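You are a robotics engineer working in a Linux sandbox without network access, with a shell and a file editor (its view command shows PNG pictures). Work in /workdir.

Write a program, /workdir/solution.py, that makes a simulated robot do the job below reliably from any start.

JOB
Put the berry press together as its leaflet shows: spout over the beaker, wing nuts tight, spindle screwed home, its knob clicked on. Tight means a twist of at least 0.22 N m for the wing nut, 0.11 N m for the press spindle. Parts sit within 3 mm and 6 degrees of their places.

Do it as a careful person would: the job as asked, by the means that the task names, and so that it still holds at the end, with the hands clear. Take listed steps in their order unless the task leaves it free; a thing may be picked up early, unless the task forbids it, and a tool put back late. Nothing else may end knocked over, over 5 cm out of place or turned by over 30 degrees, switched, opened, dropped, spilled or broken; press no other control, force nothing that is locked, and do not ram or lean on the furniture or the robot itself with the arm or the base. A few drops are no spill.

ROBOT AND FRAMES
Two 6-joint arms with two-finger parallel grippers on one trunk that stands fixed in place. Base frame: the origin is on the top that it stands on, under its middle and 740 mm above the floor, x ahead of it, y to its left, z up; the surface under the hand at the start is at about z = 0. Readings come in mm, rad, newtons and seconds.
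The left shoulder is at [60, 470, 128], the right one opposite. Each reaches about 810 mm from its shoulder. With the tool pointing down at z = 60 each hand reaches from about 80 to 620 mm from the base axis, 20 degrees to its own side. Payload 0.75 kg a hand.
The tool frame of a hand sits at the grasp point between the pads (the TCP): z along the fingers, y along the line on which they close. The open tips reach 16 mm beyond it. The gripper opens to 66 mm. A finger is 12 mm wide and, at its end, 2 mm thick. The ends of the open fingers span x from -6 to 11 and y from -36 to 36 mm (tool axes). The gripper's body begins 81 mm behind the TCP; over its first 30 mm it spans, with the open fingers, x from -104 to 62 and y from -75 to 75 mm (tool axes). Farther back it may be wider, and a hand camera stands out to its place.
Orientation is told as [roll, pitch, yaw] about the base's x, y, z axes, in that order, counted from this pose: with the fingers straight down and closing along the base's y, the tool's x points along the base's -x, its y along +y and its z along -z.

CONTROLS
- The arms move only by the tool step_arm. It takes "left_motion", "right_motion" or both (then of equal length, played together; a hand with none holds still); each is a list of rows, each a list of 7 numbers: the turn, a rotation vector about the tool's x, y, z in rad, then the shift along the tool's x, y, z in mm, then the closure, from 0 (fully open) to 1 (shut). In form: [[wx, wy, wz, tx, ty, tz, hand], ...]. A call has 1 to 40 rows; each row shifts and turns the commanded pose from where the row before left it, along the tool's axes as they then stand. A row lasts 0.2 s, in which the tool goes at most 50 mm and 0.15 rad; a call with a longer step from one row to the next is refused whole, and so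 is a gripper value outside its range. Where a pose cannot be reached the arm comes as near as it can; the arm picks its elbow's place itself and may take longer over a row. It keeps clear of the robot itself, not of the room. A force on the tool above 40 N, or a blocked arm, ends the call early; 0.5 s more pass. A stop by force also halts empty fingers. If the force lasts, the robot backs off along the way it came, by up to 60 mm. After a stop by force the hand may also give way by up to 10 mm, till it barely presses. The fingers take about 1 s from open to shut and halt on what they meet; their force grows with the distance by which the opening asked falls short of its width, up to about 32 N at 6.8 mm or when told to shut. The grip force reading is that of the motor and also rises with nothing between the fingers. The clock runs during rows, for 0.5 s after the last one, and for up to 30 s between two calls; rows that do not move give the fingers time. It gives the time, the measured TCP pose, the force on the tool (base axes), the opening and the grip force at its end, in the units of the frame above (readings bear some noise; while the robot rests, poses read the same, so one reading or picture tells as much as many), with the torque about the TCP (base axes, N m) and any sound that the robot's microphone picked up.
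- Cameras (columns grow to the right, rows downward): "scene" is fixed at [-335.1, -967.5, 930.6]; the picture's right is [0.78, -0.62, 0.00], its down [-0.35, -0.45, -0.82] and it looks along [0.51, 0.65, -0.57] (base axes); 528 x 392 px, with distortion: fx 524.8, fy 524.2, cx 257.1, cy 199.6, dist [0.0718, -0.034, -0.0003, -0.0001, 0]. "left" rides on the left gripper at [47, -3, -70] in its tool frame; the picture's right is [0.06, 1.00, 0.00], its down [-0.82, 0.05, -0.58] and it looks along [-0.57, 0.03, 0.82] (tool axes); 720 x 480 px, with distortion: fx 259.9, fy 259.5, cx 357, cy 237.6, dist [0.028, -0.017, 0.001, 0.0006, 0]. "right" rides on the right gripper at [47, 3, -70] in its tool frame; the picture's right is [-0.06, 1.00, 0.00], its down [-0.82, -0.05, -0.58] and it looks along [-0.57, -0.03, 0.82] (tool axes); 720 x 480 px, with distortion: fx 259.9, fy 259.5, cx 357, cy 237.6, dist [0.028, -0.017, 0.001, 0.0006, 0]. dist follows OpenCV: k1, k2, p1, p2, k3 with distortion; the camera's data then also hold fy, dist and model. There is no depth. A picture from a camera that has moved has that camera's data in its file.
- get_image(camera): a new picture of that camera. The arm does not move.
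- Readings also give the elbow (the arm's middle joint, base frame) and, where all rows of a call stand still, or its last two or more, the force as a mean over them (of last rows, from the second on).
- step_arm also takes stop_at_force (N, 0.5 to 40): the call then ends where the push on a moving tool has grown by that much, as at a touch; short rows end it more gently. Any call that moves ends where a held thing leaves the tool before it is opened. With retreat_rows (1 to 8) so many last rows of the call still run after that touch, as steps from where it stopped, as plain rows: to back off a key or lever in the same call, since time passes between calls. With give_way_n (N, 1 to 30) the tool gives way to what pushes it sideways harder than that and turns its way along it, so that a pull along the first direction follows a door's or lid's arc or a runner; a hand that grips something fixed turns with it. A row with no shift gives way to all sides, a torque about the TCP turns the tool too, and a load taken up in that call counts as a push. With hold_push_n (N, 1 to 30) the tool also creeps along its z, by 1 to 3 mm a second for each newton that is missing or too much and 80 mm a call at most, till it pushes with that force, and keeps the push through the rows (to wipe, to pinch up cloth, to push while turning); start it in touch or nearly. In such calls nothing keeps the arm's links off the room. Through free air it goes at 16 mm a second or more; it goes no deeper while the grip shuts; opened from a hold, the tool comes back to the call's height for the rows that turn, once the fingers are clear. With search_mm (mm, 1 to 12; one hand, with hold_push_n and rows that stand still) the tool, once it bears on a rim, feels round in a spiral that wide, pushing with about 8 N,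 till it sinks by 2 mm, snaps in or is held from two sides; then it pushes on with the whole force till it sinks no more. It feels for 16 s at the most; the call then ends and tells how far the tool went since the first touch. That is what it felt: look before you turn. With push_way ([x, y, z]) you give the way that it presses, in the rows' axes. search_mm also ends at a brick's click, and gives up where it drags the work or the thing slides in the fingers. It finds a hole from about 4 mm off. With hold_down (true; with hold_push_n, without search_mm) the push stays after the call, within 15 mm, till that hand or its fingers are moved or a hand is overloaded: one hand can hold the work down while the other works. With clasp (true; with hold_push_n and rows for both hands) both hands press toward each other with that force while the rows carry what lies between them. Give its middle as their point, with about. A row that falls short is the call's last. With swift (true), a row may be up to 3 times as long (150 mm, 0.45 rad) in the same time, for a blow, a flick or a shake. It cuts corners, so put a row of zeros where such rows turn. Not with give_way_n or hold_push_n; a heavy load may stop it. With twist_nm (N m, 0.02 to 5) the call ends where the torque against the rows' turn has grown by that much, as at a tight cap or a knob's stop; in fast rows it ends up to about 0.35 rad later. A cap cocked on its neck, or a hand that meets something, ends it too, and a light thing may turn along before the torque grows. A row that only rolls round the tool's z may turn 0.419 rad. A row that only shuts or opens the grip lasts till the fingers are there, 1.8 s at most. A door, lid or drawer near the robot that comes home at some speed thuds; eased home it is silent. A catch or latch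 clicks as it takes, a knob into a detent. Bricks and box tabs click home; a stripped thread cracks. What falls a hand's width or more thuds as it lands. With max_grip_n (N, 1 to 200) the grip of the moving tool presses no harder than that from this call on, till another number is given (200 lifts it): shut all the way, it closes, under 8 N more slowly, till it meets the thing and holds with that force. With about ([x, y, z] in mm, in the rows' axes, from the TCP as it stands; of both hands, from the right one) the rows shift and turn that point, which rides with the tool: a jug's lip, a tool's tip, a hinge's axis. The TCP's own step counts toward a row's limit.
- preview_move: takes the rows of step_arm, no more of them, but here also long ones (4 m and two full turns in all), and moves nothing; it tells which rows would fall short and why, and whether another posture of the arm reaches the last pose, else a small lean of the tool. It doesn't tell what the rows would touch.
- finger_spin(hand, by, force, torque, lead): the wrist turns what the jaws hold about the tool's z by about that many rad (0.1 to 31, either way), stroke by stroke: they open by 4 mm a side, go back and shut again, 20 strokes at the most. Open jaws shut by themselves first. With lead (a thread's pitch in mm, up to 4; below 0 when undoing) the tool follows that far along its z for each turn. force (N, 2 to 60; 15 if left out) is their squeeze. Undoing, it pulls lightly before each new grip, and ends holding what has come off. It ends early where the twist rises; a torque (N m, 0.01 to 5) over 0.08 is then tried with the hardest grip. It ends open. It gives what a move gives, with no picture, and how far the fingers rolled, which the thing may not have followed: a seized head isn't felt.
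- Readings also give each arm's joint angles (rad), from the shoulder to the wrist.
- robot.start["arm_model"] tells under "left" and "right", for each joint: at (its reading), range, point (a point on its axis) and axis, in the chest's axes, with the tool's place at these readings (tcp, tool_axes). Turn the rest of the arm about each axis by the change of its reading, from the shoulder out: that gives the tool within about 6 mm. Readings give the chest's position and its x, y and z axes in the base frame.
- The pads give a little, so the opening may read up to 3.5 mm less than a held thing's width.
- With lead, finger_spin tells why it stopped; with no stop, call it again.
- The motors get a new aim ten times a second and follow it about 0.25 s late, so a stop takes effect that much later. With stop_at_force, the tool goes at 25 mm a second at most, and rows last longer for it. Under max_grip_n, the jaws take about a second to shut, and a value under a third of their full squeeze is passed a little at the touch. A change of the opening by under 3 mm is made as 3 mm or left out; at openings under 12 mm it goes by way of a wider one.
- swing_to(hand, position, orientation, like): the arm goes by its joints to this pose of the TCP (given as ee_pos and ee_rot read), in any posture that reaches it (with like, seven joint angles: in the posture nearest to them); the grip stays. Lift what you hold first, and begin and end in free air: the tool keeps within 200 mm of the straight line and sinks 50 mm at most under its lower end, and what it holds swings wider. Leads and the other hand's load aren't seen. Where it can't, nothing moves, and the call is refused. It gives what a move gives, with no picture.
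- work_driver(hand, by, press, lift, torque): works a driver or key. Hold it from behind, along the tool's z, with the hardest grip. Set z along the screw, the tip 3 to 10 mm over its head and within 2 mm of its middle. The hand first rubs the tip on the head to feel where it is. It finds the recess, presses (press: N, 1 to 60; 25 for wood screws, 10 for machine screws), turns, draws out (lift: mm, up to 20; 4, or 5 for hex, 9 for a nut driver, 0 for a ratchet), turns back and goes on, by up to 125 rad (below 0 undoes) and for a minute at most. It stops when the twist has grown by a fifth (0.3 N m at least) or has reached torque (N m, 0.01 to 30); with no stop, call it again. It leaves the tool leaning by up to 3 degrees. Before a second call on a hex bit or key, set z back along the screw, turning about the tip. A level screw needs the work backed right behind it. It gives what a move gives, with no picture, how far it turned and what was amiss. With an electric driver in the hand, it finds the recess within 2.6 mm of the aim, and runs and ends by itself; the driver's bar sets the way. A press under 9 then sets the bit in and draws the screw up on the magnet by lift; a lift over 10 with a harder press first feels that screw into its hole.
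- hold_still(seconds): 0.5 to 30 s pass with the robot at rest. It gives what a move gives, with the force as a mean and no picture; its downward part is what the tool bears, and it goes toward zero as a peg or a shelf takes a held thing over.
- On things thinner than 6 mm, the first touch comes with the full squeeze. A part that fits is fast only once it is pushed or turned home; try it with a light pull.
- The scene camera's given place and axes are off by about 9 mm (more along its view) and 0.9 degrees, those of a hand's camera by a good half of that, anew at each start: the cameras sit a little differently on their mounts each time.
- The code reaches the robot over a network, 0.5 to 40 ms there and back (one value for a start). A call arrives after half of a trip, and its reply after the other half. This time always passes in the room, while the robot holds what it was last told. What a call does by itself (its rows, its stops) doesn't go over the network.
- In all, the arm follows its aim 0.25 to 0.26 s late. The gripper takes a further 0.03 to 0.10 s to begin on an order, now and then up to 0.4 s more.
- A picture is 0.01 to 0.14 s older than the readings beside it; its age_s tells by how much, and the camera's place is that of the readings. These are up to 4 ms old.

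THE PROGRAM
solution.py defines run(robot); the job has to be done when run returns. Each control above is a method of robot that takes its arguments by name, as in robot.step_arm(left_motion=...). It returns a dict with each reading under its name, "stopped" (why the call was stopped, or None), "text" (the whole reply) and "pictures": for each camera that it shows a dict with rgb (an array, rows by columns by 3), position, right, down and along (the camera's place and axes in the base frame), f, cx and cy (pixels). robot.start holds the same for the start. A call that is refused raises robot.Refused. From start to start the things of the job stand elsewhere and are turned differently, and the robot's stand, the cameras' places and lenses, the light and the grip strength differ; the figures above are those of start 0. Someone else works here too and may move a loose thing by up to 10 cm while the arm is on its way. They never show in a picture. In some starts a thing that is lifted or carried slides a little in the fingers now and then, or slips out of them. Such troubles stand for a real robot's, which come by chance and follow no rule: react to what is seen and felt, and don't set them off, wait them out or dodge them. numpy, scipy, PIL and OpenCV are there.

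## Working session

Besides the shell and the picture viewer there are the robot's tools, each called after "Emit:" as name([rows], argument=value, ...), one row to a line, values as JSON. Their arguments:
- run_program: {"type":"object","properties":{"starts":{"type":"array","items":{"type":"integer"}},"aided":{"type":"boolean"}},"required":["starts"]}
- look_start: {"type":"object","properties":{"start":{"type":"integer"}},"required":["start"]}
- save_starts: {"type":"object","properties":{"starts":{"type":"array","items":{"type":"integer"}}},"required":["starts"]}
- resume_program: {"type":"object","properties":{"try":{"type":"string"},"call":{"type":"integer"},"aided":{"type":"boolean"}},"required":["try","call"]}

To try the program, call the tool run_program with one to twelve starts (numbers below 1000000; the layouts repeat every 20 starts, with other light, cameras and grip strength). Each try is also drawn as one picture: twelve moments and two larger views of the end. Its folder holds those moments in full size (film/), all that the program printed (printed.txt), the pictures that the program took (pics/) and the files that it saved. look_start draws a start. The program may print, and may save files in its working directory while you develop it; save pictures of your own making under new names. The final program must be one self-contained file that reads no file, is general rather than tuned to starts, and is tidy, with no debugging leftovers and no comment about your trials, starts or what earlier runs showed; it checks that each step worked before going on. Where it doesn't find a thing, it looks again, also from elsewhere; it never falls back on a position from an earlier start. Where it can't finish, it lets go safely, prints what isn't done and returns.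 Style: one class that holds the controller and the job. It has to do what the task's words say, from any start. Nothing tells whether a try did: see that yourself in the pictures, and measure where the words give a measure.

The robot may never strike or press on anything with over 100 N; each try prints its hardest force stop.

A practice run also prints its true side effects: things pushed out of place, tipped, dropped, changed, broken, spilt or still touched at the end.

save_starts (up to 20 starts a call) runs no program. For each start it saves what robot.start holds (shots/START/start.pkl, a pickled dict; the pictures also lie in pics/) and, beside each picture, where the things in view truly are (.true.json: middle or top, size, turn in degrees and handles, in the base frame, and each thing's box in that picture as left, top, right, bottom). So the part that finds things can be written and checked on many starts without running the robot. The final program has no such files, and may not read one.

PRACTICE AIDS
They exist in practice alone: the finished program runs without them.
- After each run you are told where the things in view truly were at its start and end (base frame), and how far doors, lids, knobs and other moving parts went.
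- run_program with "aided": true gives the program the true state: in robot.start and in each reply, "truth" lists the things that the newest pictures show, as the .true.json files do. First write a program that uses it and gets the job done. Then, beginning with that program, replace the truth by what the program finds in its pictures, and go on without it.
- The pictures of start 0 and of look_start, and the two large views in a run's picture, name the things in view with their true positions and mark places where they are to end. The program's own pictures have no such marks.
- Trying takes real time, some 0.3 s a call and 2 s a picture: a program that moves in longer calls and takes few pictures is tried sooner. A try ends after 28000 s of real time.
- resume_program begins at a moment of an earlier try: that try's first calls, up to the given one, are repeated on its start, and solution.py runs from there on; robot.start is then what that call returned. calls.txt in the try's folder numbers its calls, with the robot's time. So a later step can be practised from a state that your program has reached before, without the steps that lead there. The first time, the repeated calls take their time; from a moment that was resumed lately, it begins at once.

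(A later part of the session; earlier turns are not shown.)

```bash
cd /workdir && cat src/d_arm.py src/e_vision.py
```

```text
# ---------------------------------------------------------------- arm kinematics
# Joint angles turn right-handed about z, y, y, x, y, x; at zero the upper arm stands upright and
# the forearm and the tool point ahead.

UPPER_ARM, FOREARM, HAND_LENGTH = np.array([59.55, 0, 300]), 300.0, 199.9
TOOL_AXES = np.array([[0, 0, 1.0], [0, 1, 0], [-1, 0, 0]])
OPEN, EMPTY = 66.0, 1.5                # the widest opening, and the widest with nothing in the shut fingers
TIPS = np.array([2.7, 0, 16.5])        # the point between the fingertips
DOWN = np.diag([-1.0, 1, -1])
JOINT_LOW = np.array([-3.0, -1.76, -1.47, -2.98, 0.25, -2.98])
JOINT_HIGH = np.array([3.0, 1.16, 1.45, 2.98, 2.13, 2.98])


def chain(shoulder, q):
    """The tool's pose, and the direction of and a point on each joint's axis."""
    r1 = turn(q[0] * Z)
    r2 = r1 @ turn(q[1] * Y)
    r3 = r2 @ turn(q[2] * Y)
    r4 = r3 @ turn(q[3] * X)
    r6 = r4 @ turn(q[4] * Y) @ turn(q[5] * X)
    elbow = shoulder + r2 @ UPPER_ARM
    wrist = elbow + FOREARM * r3[:, 0]
    return (pose(wrist + HAND_LENGTH * r6[:, 0], r6 @ TOOL_AXES),
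            np.array([Z, r1[:, 1], r1[:, 1], r3[:, 0], r4[:, 1], r6[:, 0]]),
            np.array([shoulder, shoulder, elbow, wrist, wrist, wrist]))


def joints_for(shoulder, T):
    """Joint angles for a tool pose, and the reach to spare (below 0: too far)."""
    wrist = T[:3, 3] - HAND_LENGTH * T[:3, 2] - shoulder
    upper, bend = np.linalg.norm(UPPER_ARM), np.arctan2(UPPER_ARM[0], UPPER_ARM[2])
    spare = upper + FOREARM - np.linalg.norm(wrist)
    d = np.clip(upper + FOREARM - spare, 50, upper + FOREARM - 1e-3)
    q1 = np.arctan2(wrist[1], wrist[0])
    q2 = (np.arctan2(np.hypot(*wrist[:2]), wrist[2]) - bend
          - np.arccos((upper ** 2 + d ** 2 - FOREARM ** 2) / (2 * upper * d)))
    q3 = np.pi / 2 + bend - np.arccos((upper ** 2 + FOREARM ** 2 - d ** 2) / (2 * upper * FOREARM))
    m = (turn(q1 * Z) @ turn((q2 + q3) * Y)).T @ T[:3, :3] @ TOOL_AXES.T
    return np.array([q1, q2, q3, np.arctan2(m[1, 0], -m[2, 0]), np.arccos(np.clip(m[0, 0], -1, 1)),
                     np.arctan2(m[0, 1], m[0, 2])]), spare


def twists(axes, points):
    """Columns of (turn, shift at the origin) for turns about the given axes."""
    return np.vstack([axes.T, np.cross(points, axes).T])


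def free_twists(axes, point):
    """Columns for three turns about a point and three shifts, all along the given axes."""
    return np.c_[twists(axes, np.tile(point, (3, 1))), np.vstack([np.zeros((3, 3)), axes.T])]


def twisted(T, twist, near):
    """A pose after a small twist, which is exact near the given point."""
    return shifted(turned(T, twist[:3], near), twist[3:] + np.cross(twist[:3], near))


def reach_cost(q, spare):
    """How awkward a posture is; infinite beyond the arm's limits."""
    margin = np.minimum(q - JOINT_LOW, JOINT_HIGH - q).min()
    if spare < 6 or margin < 0:
        return np.inf
    return 1.5 * max(0, 1 - spare / 45) ** 2 + max(0, 1 - margin / 0.3) ** 2 + 0.05 * q[3] ** 2 + 0.02 * q[5] ** 2


def servo_lead(shoulder, q, way):
    """How far the motors' aim has to lie ahead of the soft joints, against friction and weight."""
    T, axes, points = chain(shoulder, q)
    lever = (axes * np.cross(T[:3, 3] - 110 * T[:3, 2] - points, -Z)).sum(1) / 100
    friction = np.array([0.16, 0.05 + 0.16 * abs(lever[1]), 0.38, 0.13, 0.14, 0.18])
    return (way * friction - lever * [0, 0.25, 0.12, 0.55, 0.46, 0]) * DEG


def eased(count):
    """Fractions of a move that starts and ends gently."""
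    return (1 - np.cos(np.pi * np.arange(1, count + 1) / count)) / 2

# ---------------------------------------------------------------- pictures

def new_view(picture, **state):
    """A picture freed of distortion, with the state of the arm that took it."""
    K = np.array([[picture["f"], 0, picture["cx"]], [0, picture["fy"], picture["cy"]], [0, 0, 1]])
    rgb = np.ascontiguousarray(picture["rgb"], np.uint8)
    maps = cv2.initUndistortRectifyMap(K, np.array(picture["dist"], float), None, K, rgb.shape[1::-1], cv2.CV_32FC1)
    rgb = cv2.remap(rgb, *maps, cv2.INTER_LANCZOS4, borderMode=cv2.BORDER_REPLICATE)
    contrast = contrast_image(rgb)
    return Record(rgb=rgb, contrast=contrast, hue=hue_image(rgb), edges=edge_field(contrast), focal=np.diag(K)[:2], centre=K[:2, 2],
                  size=np.array(rgb.shape[1::-1]), **state)


def project(view, points):
    """Pixels and depths of base-frame points, and which of them lie in the picture."""
    p = apply(inv(view.camera), points)
    depth = np.maximum(p[:, 2], 1)
    pixels = p[:, :2] / depth[:, None] * view.focal + view.centre
    return pixels, depth, (depth > 5) & (pixels > 4).all(1) & (pixels < view.size - 5).all(1)


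def rays(view, pixels):
    """Unit rays in the camera's frame."""
    return unit(np.c_[(pixels - view.centre) / view.focal, np.ones(len(pixels))])


def sampled(image, pixels):
    return cv2.remap(image, pixels.astype(np.float32), None, cv2.INTER_LINEAR)


def free_pixels(view, bodies, level):
    """A mask of the pixels whose rays come down to a level without meeting the fingers or the bodies."""
    coarse = view.size // 6
    pixels = (np.indices(coarse[::-1]).reshape(2, -1).T[:, ::-1] + 0.5) * view.size / coarse
    eye, ways = view.camera[:3, 3], rays(view, pixels) @ view.camera[:3, :3].T
    ends = eye + ways * np.minimum((eye[2] - level) / np.maximum(-ways[:, 2:], 1e-3), 1000)
    blocked = hidden(ends, eye, view.fingers + bodies).reshape(coarse[::-1]).astype(np.float32)
    return cv2.resize(blocked, tuple(view.size)) < 0.05


def contrast_image(rgb):
    """Brightness and two colour differences; colour counts for more, since shadows have none."""
    r, g, b = np.moveaxis(rgb.astype(np.float32), 2, 0)
    return cv2.GaussianBlur(np.dstack([(r + g + b) / 3, 1.3 * (r - g), (r + g) / 2 - b]), (0, 0), 0.6)


def facing(body, T, eye):
    """The indices of the samples that make an edge as seen from the eye."""
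    s = body.samples
    to_eye = unit(apply(inv(T), eye) - s[:, :3])
    f1, f2 = (s[:, 6:9] * to_eye).sum(1), (s[:, 9:12] * to_eye).sum(1)
    return np.flatnonzero((f1 * f2 < 0) | ((s[:, 13] > 0) & (np.minimum(f1, f2) > 0.05)))


def outline(view, body, T, others=(), spacing=3.0):
    """The edge samples of a shape that a view should show."""
    s, eye = body.samples, view.camera[:3, 3]
    index = facing(body, T, eye)
    points = apply(T, s[index, :3])
    pixels, depth, seen = project(view, points)
    along = project(view, points + 0.05 * s[index, 3:6] @ T[:3, :3].T)[0] - pixels
    length = 20 * np.linalg.norm(along, axis=1) * s[index, 12]
    stride = np.maximum(1, spacing // np.maximum(length, 0.5)).astype(int)
    seen &= index % stride == 0
    seen[seen] = ~hidden(points[seen], eye, [(body, T), *others])
    return Record(local=s[index[seen], :3], pixels=pixels[seen], normals=unit(along[seen]) @ [[0, 1], [-1, 0]],
                  weight=np.minimum(length * stride / 4, 1.5)[seen])


def find_edges(view, edges, reach, keep=4):
    """Adds the strongest colour steps across each sample: their offsets (px) and strengths (0 to 1)."""
    n = len(edges.pixels)
    edges.offsets, edges.strength = np.zeros((n, keep)), np.zeros((n, keep))
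    if not n:
        return edges
    s = np.arange(-reach - 1, reach + 1.01, 0.5)
    across = edges.pixels[:, None] + s[:, None] * edges.normals[:, None]
    side = (edges.normals @ [[0, 1], [-1, 0]])[:, None]
    colours = sum(cv2.remap(view.contrast, (across + k * side).astype(np.float32), None, cv2.INTER_CUBIC,
                            borderMode=cv2.BORDER_REPLICATE) for k in (-1.5, 0, 1.5)) / 3
    step = np.linalg.norm(colours[:, 2:] - colours[:, :-2], axis=2)
    before, here, after = step[:, :-2], step[:, 1:-1], step[:, 2:]
    strength = np.where((here >= before) & (here > after), np.maximum(here - 2, 0) / (here + 4), 0)
    offsets = s[2:-2] + 0.25 * (before - after) / np.minimum(before - 2 * here + after, -1e-6)
    best = np.argsort(-strength * np.exp(-0.5 * (s[2:-2] / reach) ** 2), axis=1)[:, :keep]
    edges.offsets, edges.strength = np.take_along_axis(offsets, best, 1), np.take_along_axis(strength, best, 1)
    return edges


def edge_equations(view, edges, T, sigma):
    """Normal equations for a twist of the shape against the camera, and how well its edges agree."""
    points = apply(T, edges.local)
    pixels, depth, _ = project(view, points)
    errors = edges.offsets - ((pixels - edges.pixels) * edges.normals).sum(1)[:, None]
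    likely = edges.strength ** 2 * np.exp(-0.5 * (errors / sigma) ** 2)
    total = likely.sum(1)
    error = (likely * errors).sum(1) / (total + 1e-9)
    weight = edges.weight * total / (total + 0.12) / (0.7 + 0.25 * sigma ** 2)
    p = apply(inv(view.camera), points)
    slope = np.c_[edges.normals, -(edges.normals * p[:, :2]).sum(1) / depth] * (view.focal[0] / depth)[:, None]
    slope = slope @ view.camera[:3, :3].T
    J = np.c_[np.cross(points, slope), slope]
    agreement = (edges.strength * np.exp(-0.5 * (errors / 0.9) ** 2)).max(1, initial=0)
    return J.T @ (weight[:, None] * J), J.T @ (weight * error), agreement


def best_fit(view, edges, motions, spread, starts):
    """How much of each motion brings edge samples, given in the base frame, best onto the picture's
    edges. Fits from many starts, since parallel edges are easily taken for one another."""
    random, near, best = np.random.default_rng(0), edges.local.mean(0), None
    for k in range(starts):
        x = random.normal(0, spread) * (k > 0) if k < 0.7 * starts else best.x + random.normal(0, spread / 2)
        for sigma in (5, 2.5, 1.2):
            edges.pixels = project(view, apply(twisted(pose(), motions @ x, near), edges.local))[0]
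            find_edges(view, edges, int(2 * sigma + 2))
            for _ in range(2):
                H, g, agreement = edge_equations(view, edges, twisted(pose(), motions @ x, near), sigma)
                x = x + np.linalg.solve(motions.T @ H @ motions + np.diag(spread ** -2.0), motions.T @ g - x / spread ** 2)
        rating = edges.weight @ agreement / (edges.weight.sum() + 20) - 0.004 * np.sum((x / spread) ** 2) - 0.01 * (k > 0)
        if best is None or rating > best.rating:
            best = Record(rating=rating, x=x)
    return best.x


def edge_field(contrast):
    """Per pixel: the strength of a thin edge, and that times the cosine and sine of twice its direction."""
    dx, dy = (cv2.Sobel(contrast, cv2.CV_32F, *order, scale=1 / 8) for order in ((1, 0), (0, 1)))
    strongest = (dx * dx + dy * dy).argmax(2)[..., None]
    dx, dy = (np.take_along_axis(d, strongest, 2)[..., 0] for d in (dx, dy))
    step, twice = np.hypot(dx, dy), 2 * np.arctan2(dx, -dy)
    thin = cv2.Canny((20 * dx).astype(np.int16), (20 * dy).astype(np.int16), 50, 90, L2gradient=True) > 0
    strength = thin * np.maximum(step - 2, 0) / (step + 4)
    return np.dstack([strength, strength * np.cos(twice), strength * np.sin(twice)]).astype(np.float32)


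def hue_image(rgb):
    logs = np.log(cv2.GaussianBlur(rgb, (0, 0), 1).astype(np.float32) + 8)
    return logs[..., :2] - logs[..., 1:]


def colour_fit(hue, colour):
    """How well hues fit a colour, which glare may have paled."""
    colour = np.array(colour, np.float32)
    share = np.clip(hue @ colour / (colour @ colour), 0.7, 1.4)[..., None]
    return np.exp(-0.5 * ((hue - share * colour) ** 2).sum(-1) / float(0.05 + 0.1 * np.linalg.norm(colour)) ** 2)


def edge_votes(view, field, body, T, shifts, most=70):
    """For each shift of a shape: the edge strength along its edges, and their length in free pixels."""
    eye, rot = view.camera[:3, 3], view.camera[:3, :3]
    s = body.samples[facing(body, T, eye)]
    s = s[np.searchsorted(np.cumsum(s[:, 12]), (np.arange(most) + 0.5) / most * s[:, 12].sum())]
    s = s[~hidden(apply(T, s[:, :3]), eye, [(body, T)])]
    if not len(s):
        return np.zeros((2, len(shifts)))
    x, y, z = ((shifts @ rot).T[:, :, None] + apply(inv(view.camera) @ T, s[:, :3]).T[:, None]).astype(np.float32)
    tx, ty, tz = (s[:, 3:6] @ T[:3, :3].T @ rot).T.astype(np.float32)
    z = np.maximum(z, 1)
    x, y = x / z, y / z
    du, dv = tx - tz * x, ty - tz * y
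    found = sampled(field, np.dstack([x, y]) * view.focal + view.centre)
    length = np.hypot(du, dv) + 1e-6
    weight = length * np.minimum(300 / z, 1.5)
    votes = (found[..., 1] * (du * du - dv * dv) + found[..., 2] * 2 * du * dv) / length ** 2
    return np.array([(weight * np.minimum(votes, 0.7)).sum(1), (weight * found[..., 0]).sum(1)]) / len(s)


def features(view):
    """Rays and descriptors of the picture's spots that are not on the fingers."""
    sift = cv2.SIFT_create(2500, contrastThreshold=0.015, enable_precise_upscale=True)
    spots, descriptors = sift.detectAndCompute(cv2.cvtColor(view.rgb, cv2.COLOR_RGB2GRAY),
                                               free_pixels(view, [], 0).astype(np.uint8))
    return rays(view, np.array([spot.pt for spot in spots])), np.sqrt(descriptors / descriptors.sum(1, keepdims=True))


def shared_rays(first, second):
    """Pairs of rays that two pictures' features have in common."""
    (a, da), (b, db) = first, second
    likeness = da @ db.T
    rows, best = np.arange(len(a)), likeness.argmax(1)
    top, mutual = likeness[rows, best], likeness.argmax(0)[best] == rows
    likeness[rows, best] = 0
    good = mutual & (1 - top < 0.55 * (1 - likeness.max(1)))
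    a, b = a[good], b[best[good]]
    if len(a) < 12:
        return a[:0], b[:0]
    fitting = cv2.findEssentialMat(a[:, :2] / a[:, 2:], b[:, :2] / b[:, 2:], np.eye(3), cv2.RANSAC, 0.999, 0.005)[1]
    keep = np.flatnonzero(fitting) if fitting is not None and fitting.sum() >= 12 else rows[:0]
    keep = keep[::len(keep) // 100 + 1]
    return a[keep], b[keep]


def ray_equations(match, sigma):
    """Normal equations for a twist of the first camera that makes shared rays meet."""
    A, B = match.first.camera, match.second.camera
    a, b, base = match.a @ A[:3, :3].T, match.b @ B[:3, :3].T, A[:3, 3] - B[:3, 3]
    scale = match.first.focal[0] / np.linalg.norm(np.c_[np.cross(base, a), np.cross(base, b)], axis=1)
    normal = np.cross(a, b)
    error = normal @ base * scale
    J = np.c_[np.cross(A[:3, 3], normal) + np.cross(a, np.cross(b, base)), normal] * scale[:, None]
    weight = 1 / (0.4 * sigma ** 2 + error ** 2)
    return J.T @ (weight[:, None] * J), -J.T @ (weight * error)


def doubt(degrees, mm, yaw=None, height=None):
    """How far a thing may be turned and shifted from where it is taken to be."""
    return np.array([degrees * DEG, degrees * DEG, (degrees if yaw is None else yaw) * DEG,
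                     mm, mm, mm if height is None else height])
```

```bash
cd /workdir && cat src/f_control.py src/g_plan.py
```

```text
class Trouble(Exception):
    """A step did not work as planned."""


class PressJob:
    """The controller of both arms and the job that they do."""

    def __init__(self, robot):
        self.robot, self.reading = robot, robot.start
        self.shapes = make_shapes()
        self.arms = [self.new_arm("left", 1), self.new_arm("right", -1)]
        self.things = {name: Record(name=name, kind=kind, shape=self.shapes[kind], pose=None, base=None, lost=False, tried=[])
                       for kind in LOOKS for name in ([kind, "other nut"] if kind == "nut" else [kind])}
        self.matches, self.clicked = [], False

    def new_arm(self, name, side):
        """An arm's state. Its joint offsets and its camera's mount are calibrated from pictures."""
        picture = self.robot.start["pictures"][name]
        rot = Rotation.from_euler("xyz", self.reading[name + "_ee_rot"]).as_matrix() @ DOWN
        camera = Rotation.from_matrix(np.c_[picture["right"], picture["down"], picture["along"]]).as_matrix()
        return Record(name=name, side=side, shoulder=np.array([60, 470 * side, 128.0]),
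                      signs=np.array([-side, 1, 1, -side, 1, -side]), offsets=np.zeros(6),
                      mount=pose([47.2, -2.84 * side, -70], rot.T @ camera), aim=None, goal=None,
                      way=np.zeros(6), lead=np.zeros(6), noise=np.zeros(6), doubt=POSTURE_DOUBT, pace=1.0, closure=0.0, held=None, cast=np.zeros(2))

    # ------------------------------------------------------------ moving

    def call(self, control, **arguments):
        self.reading = getattr(self.robot, control)(**arguments)
        self.clicked |= "heard: snap" in self.reading["text"]
        return self.reading["stopped"]

    def read_joints(self, arm):
        angles = np.array(self.reading[arm.name + "_joint angles"])
        return angles[[0, 1, 3, 4, 5, 6]] * arm.signs - [0, 0, np.pi / 2, 0, 0, 0]

    def joints(self, arm):
        return self.read_joints(arm) + arm.offsets + arm.noise

    def tool(self, arm):
        return chain(arm.shoulder, self.joints(arm))[0]

    def goal(self, arm):
        return chain(arm.shoulder, arm.goal)[0]

    def width(self, arm):
        return self.reading[arm.name + "_width"]

    def twist(self, arm):
        """The torque against a forward roll of the hand."""
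        return -self.tool(arm)[:3, 2] @ self.reading[arm.name + "_wrist_torque"]

    def aim_for(self, arm, q):
        return chain(arm.shoulder, q - arm.offsets - arm.noise + arm.lead + servo_lead(arm.shoulder, q, arm.way))[0]

    def sync(self, arm):
        """Sets the commanded pose, on which all rows build and which a stop changes, so that the arm rests where it is."""
        arm.goal, arm.way = self.joints(arm), np.zeros(6)
        arm.aim = self.aim_for(arm, arm.goal)
        try:
            self.call("swing_to", hand=arm.name, position=arm.aim[:3, 3].tolist(),
                      orientation=Rotation.from_matrix(arm.aim[:3, :3] @ DOWN).as_euler("xyz").tolist(),
                      like=list(self.reading[arm.name + "_joint angles"]))
        except self.robot.Refused:
            arm.aim = chain(arm.shoulder, self.read_joints(arm))[0]

    def play(self, arm, path, rest=1, opening=None, **options):
        """Sets the fingers if asked to, then follows a path of true joint angles. Returns why it was stopped, if it was."""
        rows = []
        if opening is not None:
            arm.closure = float(np.clip(1 - opening / OPEN, 0, 1))
            rows += [[0] * 6 + [arm.closure]] * (1 if opening else 2)
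        for q in path:
            arm.way = np.clip(arm.way + (q - arm.goal) / 0.0008, -1, 1)
            aim = self.aim_for(arm, q)
            only_rolls = np.allclose(aim[:, 2:], arm.aim[:, 2:], rtol=0, atol=1e-8)
            count = int(max(np.divide(gap(arm.aim, aim), (48, 0.415 if only_rolls else 0.145)))) + 1
            for left in range(count, 0, -1):
                following = between(arm.aim, aim, 1 / left)
                step = inv(arm.aim) @ following
                rows.append([*turn_vector(step), *step[:3, 3], arm.closure])
                arm.aim = following
            arm.goal = q
        rows += [[0] * 6 + [arm.closure]] * rest
        for first in range(0, len(rows), 40):
            motion = np.round(rows[first:first + 40], 7).tolist()
            stopped = self.call("step_arm", **{arm.name + "_motion": motion}, **options)
            if not stopped and first + 40 >= len(rows) and len(path):
                if max(np.divide(gap(self.tool(arm), self.goal(arm)), (25, 7 * DEG))) > 1:
                    stopped = "it fell short of its aim"
            if stopped:
                if "passed its limit" in stopped:
                    arm.pace = max(0.6 * arm.pace, 0.3)
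                self.sync(arm)
                return stopped
        return None

    def sweep(self, arm, start, end, pace=1.0):
        """The path from one set of joint angles to another. It slows down where the arm is nearly straight,
        since the motors' effort reads as a great force there."""
        shares = np.linspace(0, 1, 7)
        marks = [chain(arm.shoulder, start + share * (end - start))[0] for share in shares]
        speeds = np.sqrt(np.clip([joints_for(arm.shoulder, T)[1] / 90 for T in marks], 0.1, 1))
        lengths = [max(*np.divide(gap(a, b), (30, 0.09)), 1e-3) for a, b in zip(marks, marks[1:])]
        rows = np.r_[0, np.cumsum(lengths / np.minimum(speeds[1:], speeds[:-1]))]
        return [start + share * (end - start) for share in np.interp(rows[-1] * eased(int(rows[-1] / pace) + 2), rows, shares)]

    def line(self, arm, start, end, step=12.0):
        """The path on which the tool goes straight from one pose to another."""
        rows = int(max(np.divide(gap(start, end), (step, step / 200)))) + 2
        path = [joints_for(arm.shoulder, between(start, end, s)) for s in eased(rows)]
        if min(spare for _, spare in path) < -2 or abs(np.diff([q for q, _ in path], axis=0)).max() > 1:
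            raise Trouble("a straight move is out of reach")
        return [q for q, _ in path]

    def follow(self, arm, path, trust=0.0):
        """Follows a path to its end. As far as the way is trusted to be free, the miss teaches how far each
        motor has to lead its joint."""
        start, stopped = self.joints(arm), self.play(arm, path)
        if stopped:
            raise Trouble(f"the {arm.name} arm was stopped: {stopped}")
        miss, moved = arm.goal - self.joints(arm), self.joints(arm) - start
        telling = (abs(arm.way) == 1) & ((abs(moved) > 0.1 * DEG) | (miss * arm.way > 0))
        arm.lead = np.clip(arm.lead + trust * telling * miss, -1.5 * DEG, 1.5 * DEG)

    def slide(self, arm, T, step=12.0, free=True):
        """Moves the tool straight to a pose."""
        arm.goal = self.joints(arm)
        self.follow(arm, self.line(arm, self.goal(arm), T, step), 0.6 * free)

    def settle(self, arm, within, tries=4):
        """Repeats the last move until the tool is close to its goal. Returns how far off it stays."""
        T = self.goal(arm)
        for _ in range(tries):
            if gap(self.tool(arm), T)[0] > within:
                self.slide(arm, T)
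        return gap(self.tool(arm), T)[0]

    def hold_at(self, arm, T):
        """Brings the tool to a pose and eases the motors off, so that the joints' friction keeps it there."""
        self.slide(arm, T, 8)
        self.settle(arm, 1.8, tries=2)
        arm.way = np.zeros(6)
        self.follow(arm, [arm.goal])

    def roll(self, arm, to, pace=0.4, **options):
        """Turns the last joint alone to an angle. Returns whether a growing twist stopped it."""
        path = np.linspace(arm.goal, np.r_[arm.goal[:5], to], int(abs(to - arm.goal[5]) / pace) + 2)
        stopped = self.play(arm, path[1:], **options)
        if stopped and "torque" not in stopped:
            raise Trouble(f"the {arm.name} arm was stopped: {stopped}")
        return bool(stopped)

    def set_opening(self, arm, opening, force=200):
        self.play(arm, [], rest=1 if opening else 2, opening=opening, max_grip_n=force)

    # ------------------------------------------------------------ planning

    def bodies(self, without=()):
        return [(thing.shape, thing.pose) for thing in self.things.values()
                if thing.pose is not None and not any(thing is other for other in without)]

    def room(self, without=()):
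        """A distance grid of all that can be hit. Table and board lie a little lower in it, so
        that the fingertips may come close to them."""
        cell, origin, size = 4.0, np.array([-100, -660, -12.0]), np.array([220, 330, 115])
        grid = np.tile(np.minimum(origin[2] + cell * np.arange(size[2]) + SUNK, 80).astype(np.float32), (*size[:2], 1))
        for body, T in self.bodies(without) + [(self.shapes["robot"], pose())]:
            T = shifted(T, -SUNK * Z) if body is self.shapes["board"] else T
            skin = apply(T, body.skin)
            low = np.clip((skin.min(0) - 56 - origin) // cell, 0, size).astype(int)
            high = np.clip((skin.max(0) + 60 - origin) // cell, 0, size).astype(int)
            part = grid[low[0]:high[0], low[1]:high[1], low[2]:high[2]]
            nodes = origin + cell * (low + np.indices(part.shape).reshape(3, -1).T)
            np.minimum(part, distance_to(body, apply(inv(T), nodes)).reshape(part.shape), out=part)
        return Record(grid=grid, origin=origin, cell=cell)

    def finger_points(self, opening):
        one = self.shapes["finger"].skin + opening / 2 * Y
        return np.vstack([one, one * [1, -1, 1]])

    def hand_points(self, opening, load=None):
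        """Points on the hand and what it holds, each with the extra room that it needs."""
        fingers, palm = self.finger_points(opening), self.shapes["palm"].skin
        parts = [np.c_[fingers, np.clip((10 - fingers[:, 2]) / 40, 0, 1)], np.c_[palm, np.ones(len(palm))]]
        if load is not None:
            parts.append(np.c_[apply(load.in_hand, load.shape.skin), np.zeros(len(load.shape.skin))])
        return np.vstack(parts)

    def above_support(self, T, opening, body, at):
        """The tool pose, raised if need be so that the fingertips clear what a body lies on."""
        board = self.things["board"]

        def height(points):
            local = apply(inv(board.pose), points)
            return min(local[:, 2].min(), distance_to(board.shape, local).min())

        free = height(apply(T, self.finger_points(opening))) - np.clip(height(apply(at, body.skin)), -5, 5)
        return shifted(T, max(1.2 - free, 0) * Z)

    def clearance(self, room, arm, path, hand):
        """The least distance of the hand and the forearm from the room along a path."""
        points = []
        for q in path:
            T, _, joints = chain(arm.shoulder, q)
            points += [np.c_[apply(T, hand[:, :3]), hand[:, 3]], np.c_[np.linspace(*joints[2:4], 8), np.full(8, 38)]]
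        points = np.vstack(points)
        return (np.minimum(distance_to(room, points[:, :3]), points[:, 2] + SUNK) - points[:, 3]).min()

    def route(self, arm, end, room):
        """A free path to the given joint angles: direct, or by way of raised postures."""
        hand, start = self.hand_points(self.width(arm), arm.held), arm.goal
        near = [self.clearance(room, arm, [q], hand) - 1.5 for q in (start, end)]

        def free(a, b):
            path = self.sweep(arm, a, b, 0.6)
            for q in path[len(path) // 2:] + path[:len(path) // 2]:
                need = min(ROUTE_MARGIN, *(room_there + 60 * abs(q - there).max() for room_there, there in zip(near, (start, end))))
                if self.clearance(room, arm, [q], hand) < need:
                    return False
            return True

        def raised(q, by):
            T = chain(arm.shoulder, q)[0]
            inward = unit((arm.shoulder - T[:3, 3]) * [1, 1, 0])
            for back in (0, 30, 60, 100, 150):
                q_up, spare = joints_for(arm.shoulder, shifted(T, by * Z + back * inward))
                if spare > 35:
                    break
            return np.clip(q_up, JOINT_LOW, JOINT_HIGH)

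        def detours():
            yield []
            for by in (40, 90, 150, 220):
                yield from ([raised((start + end) / 2, by)], [raised(start, by)], [raised(end, by)],
                            [raised(start, by), raised(end, by)])
            random = np.random.default_rng(0)
            for _ in range(200):
                yield [raised(q + random.normal(0, 0.2, 6), random.uniform(30, 250)) for q in (start, end)]

        for stops in detours():
            legs = list(zip([start] + stops, stops + [end]))
            if all(free(a, b) for a, b in legs):
                return [q for a, b in legs for q in self.sweep(arm, a, b, arm.pace)]
        raise Trouble(f"no free way for the {arm.name} arm")

    def travel(self, arm, end, room=None):
        """Takes the arm to a posture, where what it had learnt about its last one no longer holds."""
        path = self.route(arm, end, room or self.room([arm.held]))
        arm.lead, arm.noise, arm.doubt = np.zeros(6), np.zeros(6), POSTURE_DOUBT
        self.follow(arm, path, 0.8)

    def go(self, arm, T, room=None):
        """Takes the tool to a pose, with the other arm out of the way."""
        q, spare = joints_for(arm.shoulder, T)
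        if spare < 0:
            raise Trouble(f"the {arm.name} arm cannot reach that far")
        room = room or self.room([arm.held])
        for other in self.arms:
            if other is not arm:
                self.park(other)
        self.travel(arm, q, room)

    def park(self, arm):
        if abs(arm.goal - SURVEY[0] * arm.signs).max() > 0.1:
            self.travel(arm, SURVEY[0] * arm.signs)

    def holds(self, kind):
        """The poses that the tool can have in a part's frame while it holds the part."""
        for spot, lean, side in product(KINDS[kind].grips, range(-150, 151, 5), (1, -1)):
            if lean % 10 and abs(lean) > 45:
                continue
            y, z = side * spot.across, turn(lean * DEG * spot.across) @ spot.down
            T = pose(spot.at + spot.depth * z, np.c_[np.cross(y, z), y, z]) @ pose(-TIPS)
            if all(distance_to(self.shapes[kind], apply(T, self.finger_points(w))).min() > least
                   for w, least in ((spot.width + 1, -1.5), (min(spot.width + 10, OPEN), 0.8))):
                yield Record(tool=T, width=spot.width, cost=spot.cost, loose=spot.loose)

    def pinches(self, thing):
        """Like holds, but from any side: the part turns in the closing fingers and comes to lie there anyhow."""
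        ways = KINDS[thing.kind].grips
        for yaw, lean in product(ROUND, range(-70, 71, 10)):
            rot = turn(yaw * Z) @ turn(lean * DEG * Y) @ DOWN
            T = inv(thing.pose) @ pose(apply(thing.pose, ways[0].at) + 4 * rot[:, 2], rot) @ pose(-TIPS)
            skew = min(angle(T[:3, 1], side * way.across) for way in ways for side in (1, -1))
            for opening in (28, 38, 48, 58):
                if distance_to(thing.shape, apply(T, self.finger_points(opening))).min() > 3:
                    yield Record(tool=T, width=opening - 2 * PICK_PLAY, cost=2 * skew ** 2, loose=np.inf)
                    break

    def site(self, poses, room, seat=None, avoid=()):
        """Where a part is taken or left: the poses that it may have there, and tool poses that have failed."""
        return Record(poses=np.array(poses), room=room, is_seat=seat is not None, avoid=avoid, known={},
                      play=PLACE_PLAY if seat else PICK_PLAY, lift=seat.lift if seat else PICK_LIFT)

    def access(self, arm, site, hold):
        """The best tool pose for a hold at a site, where the hand can come, close or open, and go.
        It comes or goes along its own axis with open fingers, and straight up with the part."""
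        if (arm.name, id(hold)) in site.known:
            return site.known[arm.name, id(hold)]
        best = site.known[arm.name, id(hold)] = Record(cost=np.inf, tool=None)
        rated = []
        for T in site.poses @ hold.tool:
            if T[2, 2] > 0.01 or np.linalg.norm(T[:3, 3] - HAND_LENGTH * T[:3, 2] - arm.shoulder) > 600:
                continue
            stations = [joints_for(arm.shoulder, S) for S in (T, shifted(T, site.lift * Z), shifted(T, -BACK_OFF * T[:3, 2]))]
            cost = np.mean([reach_cost(*station) for station in stations]) + angle(T[:3, 2], -Z) ** 2
            if abs(np.ptp([q for q, _ in stations], axis=0)).max() < 1 and all(gap(T, S)[1] > 25 * DEG for S in site.avoid):
                rated.append((cost, T, [q for q, _ in stations]))
        hand = self.hand_points(min(hold.width + 2 * site.play, OPEN))
        for cost, T, (there, above, behind) in sorted(rated, key=lambda item: item[0]):
            if cost >= best.cost:
                break
            free = self.clearance(site.room, arm, [there], hand)
            if free >= MARGIN:
                free = min(free, self.clearance(site.room, arm, [above, behind, (there + above) / 2, (there + behind) / 2], hand))
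            cost += 2 * max(0, 1 - (free - MARGIN) / 9) ** 2
            if free >= MARGIN and cost < best.cost:
                best.cost, best.tool = cost, T
        return best

    def plan_move(self, holds, source, target, limit=np.inf):
        """The best arm and hold to take a part from one site to another, or None."""
        def own_cost(hold):
            return hold.cost + (hold.loose if target.is_seat else 0)

        def least_cost(hold):
            return own_cost(hold) + sum(np.arccos(np.clip((-site.poses[:, 2] @ hold.tool[:, 2]).max(), -1, 1)) ** 2
                                        for site in (source, target))

        best = None
        for hold, arm in product(sorted(holds, key=least_cost), self.arms):
            if least_cost(hold) >= limit:
                break
            if self.access(arm, max(source, target, key=lambda site: len(site.known)), hold).cost + own_cost(hold) < limit:
                pick, place = self.access(arm, source, hold), self.access(arm, target, hold)
                if own_cost(hold) + pick.cost + place.cost < limit:
                    limit, grip = own_cost(hold) + pick.cost + place.cost, inv(source.poses[0]) @ pick.tool
                    best = Record(arm=arm, width=hold.width, cost=limit, grip=grip, end=place.tool @ inv(grip),
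                                  halfway=False, rough=False)
        return best

    def free_spots(self, thing, count=6):
        """Places on the board with the most room for a thing."""
        board = self.things["board"]
        half = board.shape.high[:2] - thing.shape.radius - 10
        spots = apply(board.pose, list(product(*(np.arange(-h, h, 10) for h in half), [BOARD_TOP])))
        free = np.min([distance_to(body, apply(inv(T), spots + 10 * Z))
                       for body, T in self.bodies([thing, board]) + [(self.shapes["robot"], pose())]], 0)
        chosen = []
        while len(chosen) < count and free.max() > thing.shape.radius + 12:
            chosen.append(spots[free.argmax()])
            free = free * (np.linalg.norm(spots - chosen[-1], axis=1) > 80)
        return chosen

    def plan_for(self, thing, seat, now=None):
        """How to get a part to its seat. Where no good hold serves both ends, it is first put down halfway.
        Given the room as it is now, the part is only brought to a place from which it can be taken later."""
        kind, room, holds = KINDS[thing.kind], self.room([thing]), list(self.holds(thing.kind))
        spots = now.spots if now else self.free_spots(thing)
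        source = self.site(spun(thing.pose, kind.pick_yaws), now.room if now else room, avoid=thing.tried[-3:])
        target = self.site(spun(self.seat_pose(seat), kind.yaws), room, seat)
        best = None if now else self.plan_move(holds, source, target)
        limit = (best.cost if best else ROUGH_COST) - REGRIP_COST
        easiest = limit > 0 and min(hold.cost + self.access(arm, source, hold).cost for hold, arm in product(holds, self.arms))
        for spot, tip, yaw in product(spots, kind.rests, ROUND[::3]):
            if easiest >= limit:
                break
            poses = spun(resting(thing.shape, turn(yaw * Z) @ turn(tip * DEG * X), spot), kind.pick_yaws)
            second = self.plan_move(holds, self.site(poses, room), target, limit - easiest)
            first = second and self.plan_move(holds, source, self.site(poses, source.room), limit - second.cost)
            if first:
                best, limit = first, first.cost + second.cost
                best.cost, best.halfway = limit + REGRIP_COST, True
        return best or self.plan_rough(thing, source.room, spots)

    def plan_rough(self, thing, room, spots):
        """How to pinch a part that no proper hold reaches, and to leave it where there is more room."""
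        source, pinches, best = self.site([thing.pose], room, avoid=thing.tried[-3:]), list(self.pinches(thing)), None
        for spot in spots:
            poses = [resting(thing.shape, turn(yaw * Z) @ thing.pose[:3, :3], spot) for yaw in ROUND]
            best = self.plan_move(pinches, source, self.site(poses, room), best.cost - 0.5 if best else np.inf) or best
        if best:
            best.cost, best.halfway, best.rough = best.cost + ROUGH_COST, True, True
        return best

    def plan_early(self, thing):
        """How to move a part now that the growing press would put out of reach; None if there is no need."""
        now = Record(room=self.room([thing]), spots=self.free_spots(thing))
        poses, plan = [part.pose for part in self.things.values()], None
        for seat in SEATS:
            if seat.kind == thing.kind:
                later = self.plan_for(thing, seat)
                if later is None or later.cost > 4:
                    plan = self.plan_for(thing, seat, now)
                if plan and plan.rough and later and not later.rough:
                    plan = None
                break
            if not self.things[seat.kind].base:
                self.things[seat.kind].pose = self.seat_pose(seat)
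        for part, T in zip(self.things.values(), poses):
            part.pose = T
        return plan
```

```bash
cd /workdir && cat src/h_see.py src/i_find.py
```

```text
    # ------------------------------------------------------------ seeing

    def look(self, arm):
        picture = self.robot.get_image(camera=arm.name)["pictures"][arm.name]
        view = new_view(picture, arm=arm, read=self.read_joints(arm), noise=arm.noise, opening=self.width(arm))
        self.locate_view(view)
        if arm.held:
            arm.held.pose = view.tool @ arm.held.in_hand
        return view

    def locate_view(self, view):
        arm = view.arm
        view.tool, axes, points = chain(arm.shoulder, view.read + arm.offsets + view.noise)
        view.twists, view.camera = twists(axes, points), view.tool @ arm.mount
        view.fingers = [(self.shapes["finger"], view.tool @ pose(side * (view.opening / 2 - 0.5) * Y, np.diag([1, side, 1])))
                        for side in (1, -1)]

    def edges_of(self, view, thing, reach):
        others = self.bodies([thing, self.things.get("board")]) + view.fingers
        return find_edges(view, outline(view, thing.shape, thing.pose, others), reach)

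    def adjust(self, views, doubts, sigmas=(4, 2, 1.2, 0.8), matches=(), noise=0.15 * DEG):
        """Fits things and cameras to the edges in the views; with matches, also the arms' calibration.

        doubts lists (thing, spread): how far it may turn about and shift along the base axes. A
        thing that is mounted or held moves along with the stand or the hand. Each thing gets a
        score, the share of its edges that were found, and the views' joint errors are corrected.
        """
        spreads = []

        def unknowns(spread):
            spreads.append(np.broadcast_to(spread, 6))
            return slice(6 * len(spreads) - 6, 6 * len(spreads))

        for view in views:
            view.slot = unknowns(noise)
        slots = {thing.name: unknowns(spread) for thing, spread in doubts}
        calibrated = [(arm, unknowns(3 * DEG), unknowns([0.5 * DEG] * 3 + [5] * 3)) for arm in self.arms if matches]
        x, stiffness = np.zeros(6 * len(spreads)), np.concatenate(spreads) ** -2.0

        def camera_motion(view):
            J = np.zeros((6, len(x)))
            J[:, view.slot] = view.twists
            for arm, offsets, mount in calibrated:
                if arm is view.arm:
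                    J[:, offsets], J[:, mount] = view.twists, free_twists(view.camera[:3, :3].T, view.camera[:3, 3])
            return J

        def thing_motion(thing):
            J = np.zeros((6, len(x)))
            for mover in (thing, thing.base):
                if mover is not None and mover.name in slots:
                    J[:, slots[mover.name]] = free_twists(np.eye(3), apply(mover.pose, mover.shape.middle))
            return J + sum(camera_motion(view) for view in views if view.arm.held is thing)

        for sigma in sigmas:
            sights = [(view, thing, self.edges_of(view, thing, int(2 * sigma + 2))) for view in views for thing, _ in doubts]
            for _ in range(3):
                H, g = np.diag(stiffness), -stiffness * x
                cameras = {id(view): camera_motion(view) for view in views}
                motions = {name: thing_motion(thing) for name, thing in self.things.items() if thing.base or name in slots}
                terms = [(motions[thing.name] - cameras[id(view)], *edge_equations(view, edges, thing.pose, sigma)[:2])
                         for view, thing, edges in sights if len(edges.local)]
                terms += [(cameras[id(match.first)] - cameras[id(match.second)], *ray_equations(match, sigma)) for match in matches]
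                for J, h, b in terms:
                    H += J.T @ h @ J
                    g += J.T @ b
                step = np.linalg.solve(H, g)
                x = x + step
                for name, J in motions.items():
                    thing = self.things[name]
                    thing.pose = twisted(thing.pose, J @ step, apply(thing.pose, thing.shape.middle))
                for arm, offsets, mount in calibrated:
                    arm.offsets = arm.offsets + step[offsets]
                    arm.mount = arm.mount @ pose(step[mount][3:], turn(step[mount][:3]))
                for view in views:
                    view.noise = view.noise + step[view.slot]
                    self.locate_view(view)
        variance = np.diag(np.linalg.inv(H))
        for thing, _ in doubts:
            found = [(edges.weight @ edge_equations(view, edges, thing.pose, 1)[2], edges.weight.sum())
                     for view, seen, edges in sights if seen is thing and len(edges.local)]
            agreeing, thing.evidence = np.sum([(0, 0), *found], 0)
            thing.score, thing.spread = agreeing / (thing.evidence + 3), np.sqrt(variance[slots[thing.name]])

    def base_edges(self, view, things, most=320):
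        """A thinned set of the things' edge samples, in the base frame."""
        parts = [(thing.pose, self.edges_of(view, thing, 1)) for thing in things]
        edges = Record(local=np.vstack([apply(T, part.local) for T, part in parts]),
                       normals=np.vstack([part.normals for _, part in parts]),
                       weight=np.concatenate([part.weight for _, part in parts]))
        every = len(edges.local) // most + 1
        return Record(local=edges.local[::every], normals=edges.normals[::every], weight=every * edges.weight[::every])

    def catch_up(self, view, thing, spread, wide):
        """Moves a thing to where it fits the picture best. A held one slides about the fingertips."""
        edges, middle = self.base_edges(view, [thing]), apply(thing.pose, thing.shape.middle)
        motions = free_twists(np.eye(3), middle)
        if view.arm.held is thing:
            motions, spread = free_twists(view.tool[:3, :3].T, apply(view.tool, TIPS - 8 * Z)), np.array(SLIDE)
        if len(edges.local) > 10:
            thing.pose = twisted(thing.pose, motions @ best_fit(view, edges, motions, wide * spread, 24 * wide), middle)

    def observe(self, arm, thing, spread, at_press=False):
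        """Takes a picture and corrects a thing by it; at the press, against the stand and its parts."""
        view, stand = self.look(arm), self.things["stand"]
        press = [(part, doubt(0.05, 0.25)) for part in self.things.values() if part.base and part is not thing]
        press = [(stand, doubt(0.03, 0.4, 0.1, 0.1))] + press if at_press else []
        edges = press and self.base_edges(view, [part for part, _ in press] + [thing] * bool(thing.base))
        if edges and len(edges.local) > 20:
            view.noise = view.noise + best_fit(view, edges, -view.twists, np.full(6, arm.doubt), 10)
            self.locate_view(view)
            if arm.held:
                arm.held.pose = view.tool @ arm.held.in_hand
        for wide in (1, 2, 3):
            self.catch_up(view, thing, spread, wide)
            self.adjust([view], [(thing, spread)] + press, (2, 1.2, 0.8), noise=READING_DOUBT)
            if arm.held is not thing or thing.score > 0.72 * arm.usual_score:
                break
        arm.goal, arm.noise, arm.doubt = arm.goal + view.noise - arm.noise, view.noise, READING_DOUBT
        if arm.held:
            arm.held.in_hand = inv(view.tool) @ arm.held.pose
        if at_press and stand.evidence > 60 and stand.score < POOR_FIT:
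            stand.lost = True
            raise Trouble("the stand is not where it was")
        return view

    # ------------------------------------------------------------ finding

    def calibrate(self, views):
        """Fits the joint offsets and camera mounts so that the rays to shared features meet."""
        spots, self.matches = [features(view) for view in views], []
        for (first, a), (second, b) in combinations(zip(views, spots), 2):
            if first.camera[:3, 2] @ second.camera[:3, 2] > 0.3:
                a, b = shared_rays(a, b)
                if len(a):
                    self.matches.append(Record(first=first, second=second, a=a, b=b))
        self.adjust(views, [], (20, 10, 5, 2, 1, 0.8), self.matches, noise=0.1 * DEG)

    def mask(self, views, thing, level):
        """Marks the pixels in which nothing else that is known stands above a level."""
        others = self.bodies([thing, self.things["board"]]) + [(self.shapes["robot"], pose())]
        for view in views:
            view.free = free_pixels(view, others, level)

    def balance_colours(self, views):
        """Finds each camera's colour cast from the grey board."""
        board = self.things["board"]
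        top = apply(board.pose, board.shape.skin[board.shape.normals[:, 2] > 0.9])
        for arm in self.arms:
            hues = []
            for view in (view for view in views if view.arm is arm):
                pixels, _, seen = project(view, top)
                u, v = pixels[seen].astype(int).T
                hues.append(view.hue[v, u][view.free[v, u]])
            arm.cast = (np.median(np.vstack(hues), 0) - BOARD_HUE).astype(np.float32)

    def likely_spots(self, thing, views, count):
        """Places on the table where the views show the thing's colour among short edges."""
        grid = np.stack(np.meshgrid(np.arange(40, 700, 6.0), np.arange(-640, 640, 6.0), [BOARD_TOP + 8], indexing="ij"), -1)[:, :, 0]
        total, weights = np.zeros(grid.shape[:2]), np.full(grid.shape[:2], 0.5)
        for view in views:
            blurred = cv2.GaussianBlur(view.edges, (0, 0), 5)
            busy = np.sqrt(np.maximum(blurred[..., 0] - 0.9 * np.hypot(blurred[..., 1], blurred[..., 2]), 0))
            likely = cv2.GaussianBlur(colour_fit(view.hue - view.arm.cast, LOOKS[thing.kind].colour) * busy * view.free, (0, 0), 2)
            pixels, depth, seen = project(view, grid.reshape(-1, 3))
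            found = sampled(np.dstack([likely, view.free.astype(np.float32)]), pixels.reshape(*total.shape, 2))
            weight = (seen * np.minimum(300 / depth, 1.3) ** 2).reshape(total.shape)
            total += weight * found[..., 0]
            weights += weight * found[..., 1]
        rating = ndimage.gaussian_filter(total / weights, thing.shape.radius / 11)
        peaks = np.flatnonzero(rating == ndimage.maximum_filter(rating, 7))
        peaks = peaks[np.argsort(-rating.ravel()[peaks])[:count]]
        return grid.reshape(-1, 3)[peaks] * [1, 1, 0]

    def best_views(self, views, point, count):
        """The nearest views in which a point lies free."""
        def rating(view):
            pixels, depth, seen = project(view, [point])
            u, v = np.clip(pixels[0], 12, view.size - 13).astype(int)
            return seen[0] * view.free[v - 12:v + 13, u - 12:u + 13].mean() / (depth[0] + 150)

        return sorted((view for view in views if rating(view)), key=rating, reverse=True)[:count]

    def search(self, thing, views, spot, reach, step, levels):
        """Tries the thing's likely orientations on a grid about a spot. Gives (votes, pose) for each."""
        shifts = np.array(list(product(*(np.arange(-r, r + 1, step) for r in reach), levels)))
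        fields, board, turns = [], self.things["board"], LOOKS[thing.kind].turns
        for view in views:
            blur = np.clip(0.6 * step * view.focal[0] / np.linalg.norm(view.camera[:3, 3] - spot), 1.2, 6)
            field = 2.5 * blur * cv2.GaussianBlur(view.edges * view.free[..., None], (0, 0), blur)
            fields.append(np.dstack([view.free.astype(np.float32), field[..., 1:]]))
        if LOOKS[thing.kind].tilts:
            local = apply(inv(board.pose), spot)
            margins = board.shape.high[:2] - abs(local[:2])
            side = abs(margins).argmin()
            if abs(margins[side]) < thing.shape.radius + 20:
                axis = np.cross(Z, np.sign(local[side]) * board.pose[:3, side])
                turns = turns + [turn(tilt * DEG * axis) @ rot for tilt in LOOKS[thing.kind].tilts for rot in turns]
        results = []
        for rot in turns:
            T = resting(thing.shape, rot, spot)
            votes, length = sum(edge_votes(view, field, thing.shape, T, shifts) for view, field in zip(views, fields))
            votes = votes / (length + 0.6 * length.max() + 0.2)
            results.append((votes.max(), shifted(T, shifts[votes.argmax()])))
        return sorted(results, key=lambda result: -result[0])

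    def rate(self, thing, views):
        """Refines a guessed pose. Rates it by the edges that were found and by the colour within them."""
        colour = LOOKS[thing.kind].colour
        if colour:
            views = self.best_views(views, apply(thing.pose, thing.shape.middle), 6)
        self.adjust(views, [(thing, doubt(8, 6))], (5, 3, 2, 1.2, 0.8), noise=1e-6)
        skin, normals = apply(thing.pose, thing.shape.skin), thing.shape.normals @ thing.pose[:3, :3].T
        fits = [0.0]
        for view in views if colour else ():
            pixels, _, seen = project(view, skin)
            seen &= (normals * unit(view.camera[:3, 3] - skin)).sum(1) > 0.5
            u, v = pixels[seen].round().astype(int).T
            fits += list(colour_fit(view.hue[v, u] - view.arm.cast, colour)[view.free[v, u]])
        return thing.score * (min(np.mean(fits) / 0.6, 1) if colour else 1)

    def find(self, thing, views, levels=(0, BOARD_TOP)):
        """Looks for a thing in the views, gives it the pose that fits best and returns its rating."""
        size, best, block = max(thing.shape.radius, 40), Record(rating=0, pose=None), self.things["block"]
        guesses = [] if thing.pose is None else [thing.pose]
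        if thing.kind == "spindle" and block.pose is not None:
            guesses.append(block.pose @ pose(4 * Z))
        for thing.pose in guesses:
            self.mask(views, thing, apply(thing.pose, thing.shape.middle)[2])
            rating = self.rate(thing, views)
            if rating > GOOD_FIT - 0.05:
                return rating
        self.mask(views, thing, max(levels) + 3)

        def try_about(spot, near, reach, step):
            for votes, thing.pose in self.search(thing, near, spot * [1, 1, 0], reach, step, levels)[:4] if near else ():
                rating = self.rate(thing, views) if votes > 0.08 else 0
                if rating > best.rating:
                    best.rating, best.pose = rating, thing.pose

        if not LOOKS[thing.kind].colour:
            try_about(450 * X, views, (250, 500), 12)
        else:
            for spot in self.likely_spots(thing, views, 12):
                try_about(spot, self.best_views(views, spot + 20 * Z, 4), (0.7 * size, 0.7 * size), max(size / 22, 3))
                if best.rating > GOOD_FIT:
                    break
            if best.rating:
                spot = apply(best.pose, thing.shape.middle)
                try_about(spot, self.best_views(views, spot, 5), (0.6 * size, 0.6 * size), max(size / 30, 2.5))
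        thing.pose = best.pose
        return best.rating

    def survey(self, arms):
        """Pictures of the whole table, from those survey postures that are free."""
        room, views = self.room(), []
        for arm in arms:
            self.set_opening(arm, OPEN)
            for q in SURVEY * arm.signs:
                if self.clearance(room, arm, [q], self.hand_points(OPEN)) > ROUTE_MARGIN:
                    self.travel(arm, q, room)
                    views.append(self.look(arm))
            self.park(arm)
        return views

    def look_around(self, point, arms):
        """Nearer pictures of a point from several sides."""
        arm = min(arms, key=lambda arm: np.linalg.norm(arm.shoulder - point))
        room, hand, views = self.room(), self.hand_points(OPEN), []
        self.set_opening(arm, OPEN)
        outward = unit((point - arm.shoulder) * [1, 1, 0])
        for ahead, aside in ((0.3, 0.45), (0.1, 0), (0.3, -0.45), (0.6, 0)):
            tilt, tools = ahead * np.cross(outward, Z) + aside * outward, []
            for yaw, far in product(ROUND, (190, 240, 290)):
                rot = turn(tilt) @ turn(yaw * Z) @ DOWN
                tools.append(pose(point - rot @ (arm.mount[:3, 3] + far * unit(Z - 0.18 * X)), rot))
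            rated = [(reach_cost(*joints_for(arm.shoulder, T)) + T[2, 3] / 300, T) for T in tools]
            for cost, T in sorted(rated, key=lambda item: item[0]):
                q = joints_for(arm.shoulder, T)[0]
                if cost < np.inf and T[2, 3] > 125 and self.clearance(room, arm, [q], hand) > 2 * ROUTE_MARGIN:
                    self.go(arm, T)
                    views.append(self.look(arm))
                    break
        return views

    def anchor(self, views, without=()):
        """Corrects the views by the known things, and scores these."""
        known = [thing for thing in self.things.values()
                 if thing.pose is not None and thing.kind != "leaflet" and not any(thing is other for other in without)]
        self.adjust(views, [(thing, doubt(0.05, 0.3)) for thing in known], (5, 3, 2, 1.2, 0.8), noise=0.2 * DEG)

    def locate(self, thing):
        """Finds a thing anew: from near where it was last, then all over the table."""
        arms, last = [arm for arm in self.arms if not arm.held], thing.pose
        mounted = [(part, inv(last) @ part.pose) for part in self.things.values() if part.base is thing]
        away = [thing] + [part for part, _ in mounted] + [arm.held for arm in self.arms]
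        views = []
        for stage in range(3):
            if stage == 1 or last is None:
                views += self.survey(arms)
            else:
                views += self.look_around(apply(last, thing.shape.middle) * [1, 1, 0] + 20 * Z, arms)
            self.anchor(views, away)
            for part, _ in mounted:
                part.pose = None
            rating = self.find(thing, views, (0, BOARD_TOP, BASE_TOP))
            last = thing.pose = last if thing.pose is None else thing.pose
            for part, T in mounted:
                part.pose = thing.pose @ T
            if rating > FAIR_FIT:
                thing.lost = False
                return
        raise Trouble(f"the {thing.kind} was not found")

    def take_stock(self):
        """Surveys the table, calibrates the arms and finds all things."""
        for arm in self.arms:
            self.sync(arm)
            T = self.goal(arm)
            self.slide(arm, shifted(T, 50 * Z + 40 * unit((arm.shoulder - T[:3, 3]) * [1, 1, 0])), free=False)
            self.follow(arm, self.sweep(arm, arm.goal, SURVEY[0] * arm.signs))
        views = self.survey(self.arms)
        self.calibrate(views)
        for thing in self.things.values():
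            rating = self.find(thing, views, (0, BOARD_TOP) if LOOKS[thing.kind].colour else [0])
            if rating < FAIR_FIT:
                thing.pose = None
            if thing.kind == "board":
                if thing.pose is None:
                    raise Trouble("the board was not found")
                self.balance_colours(views)
        found = [(thing, doubt(2, 2)) for thing in self.things.values() if thing.pose is not None and thing.kind != "leaflet"]
        self.adjust(views, found, (2, 1.2, 0.8), self.matches, noise=0.1 * DEG)
```

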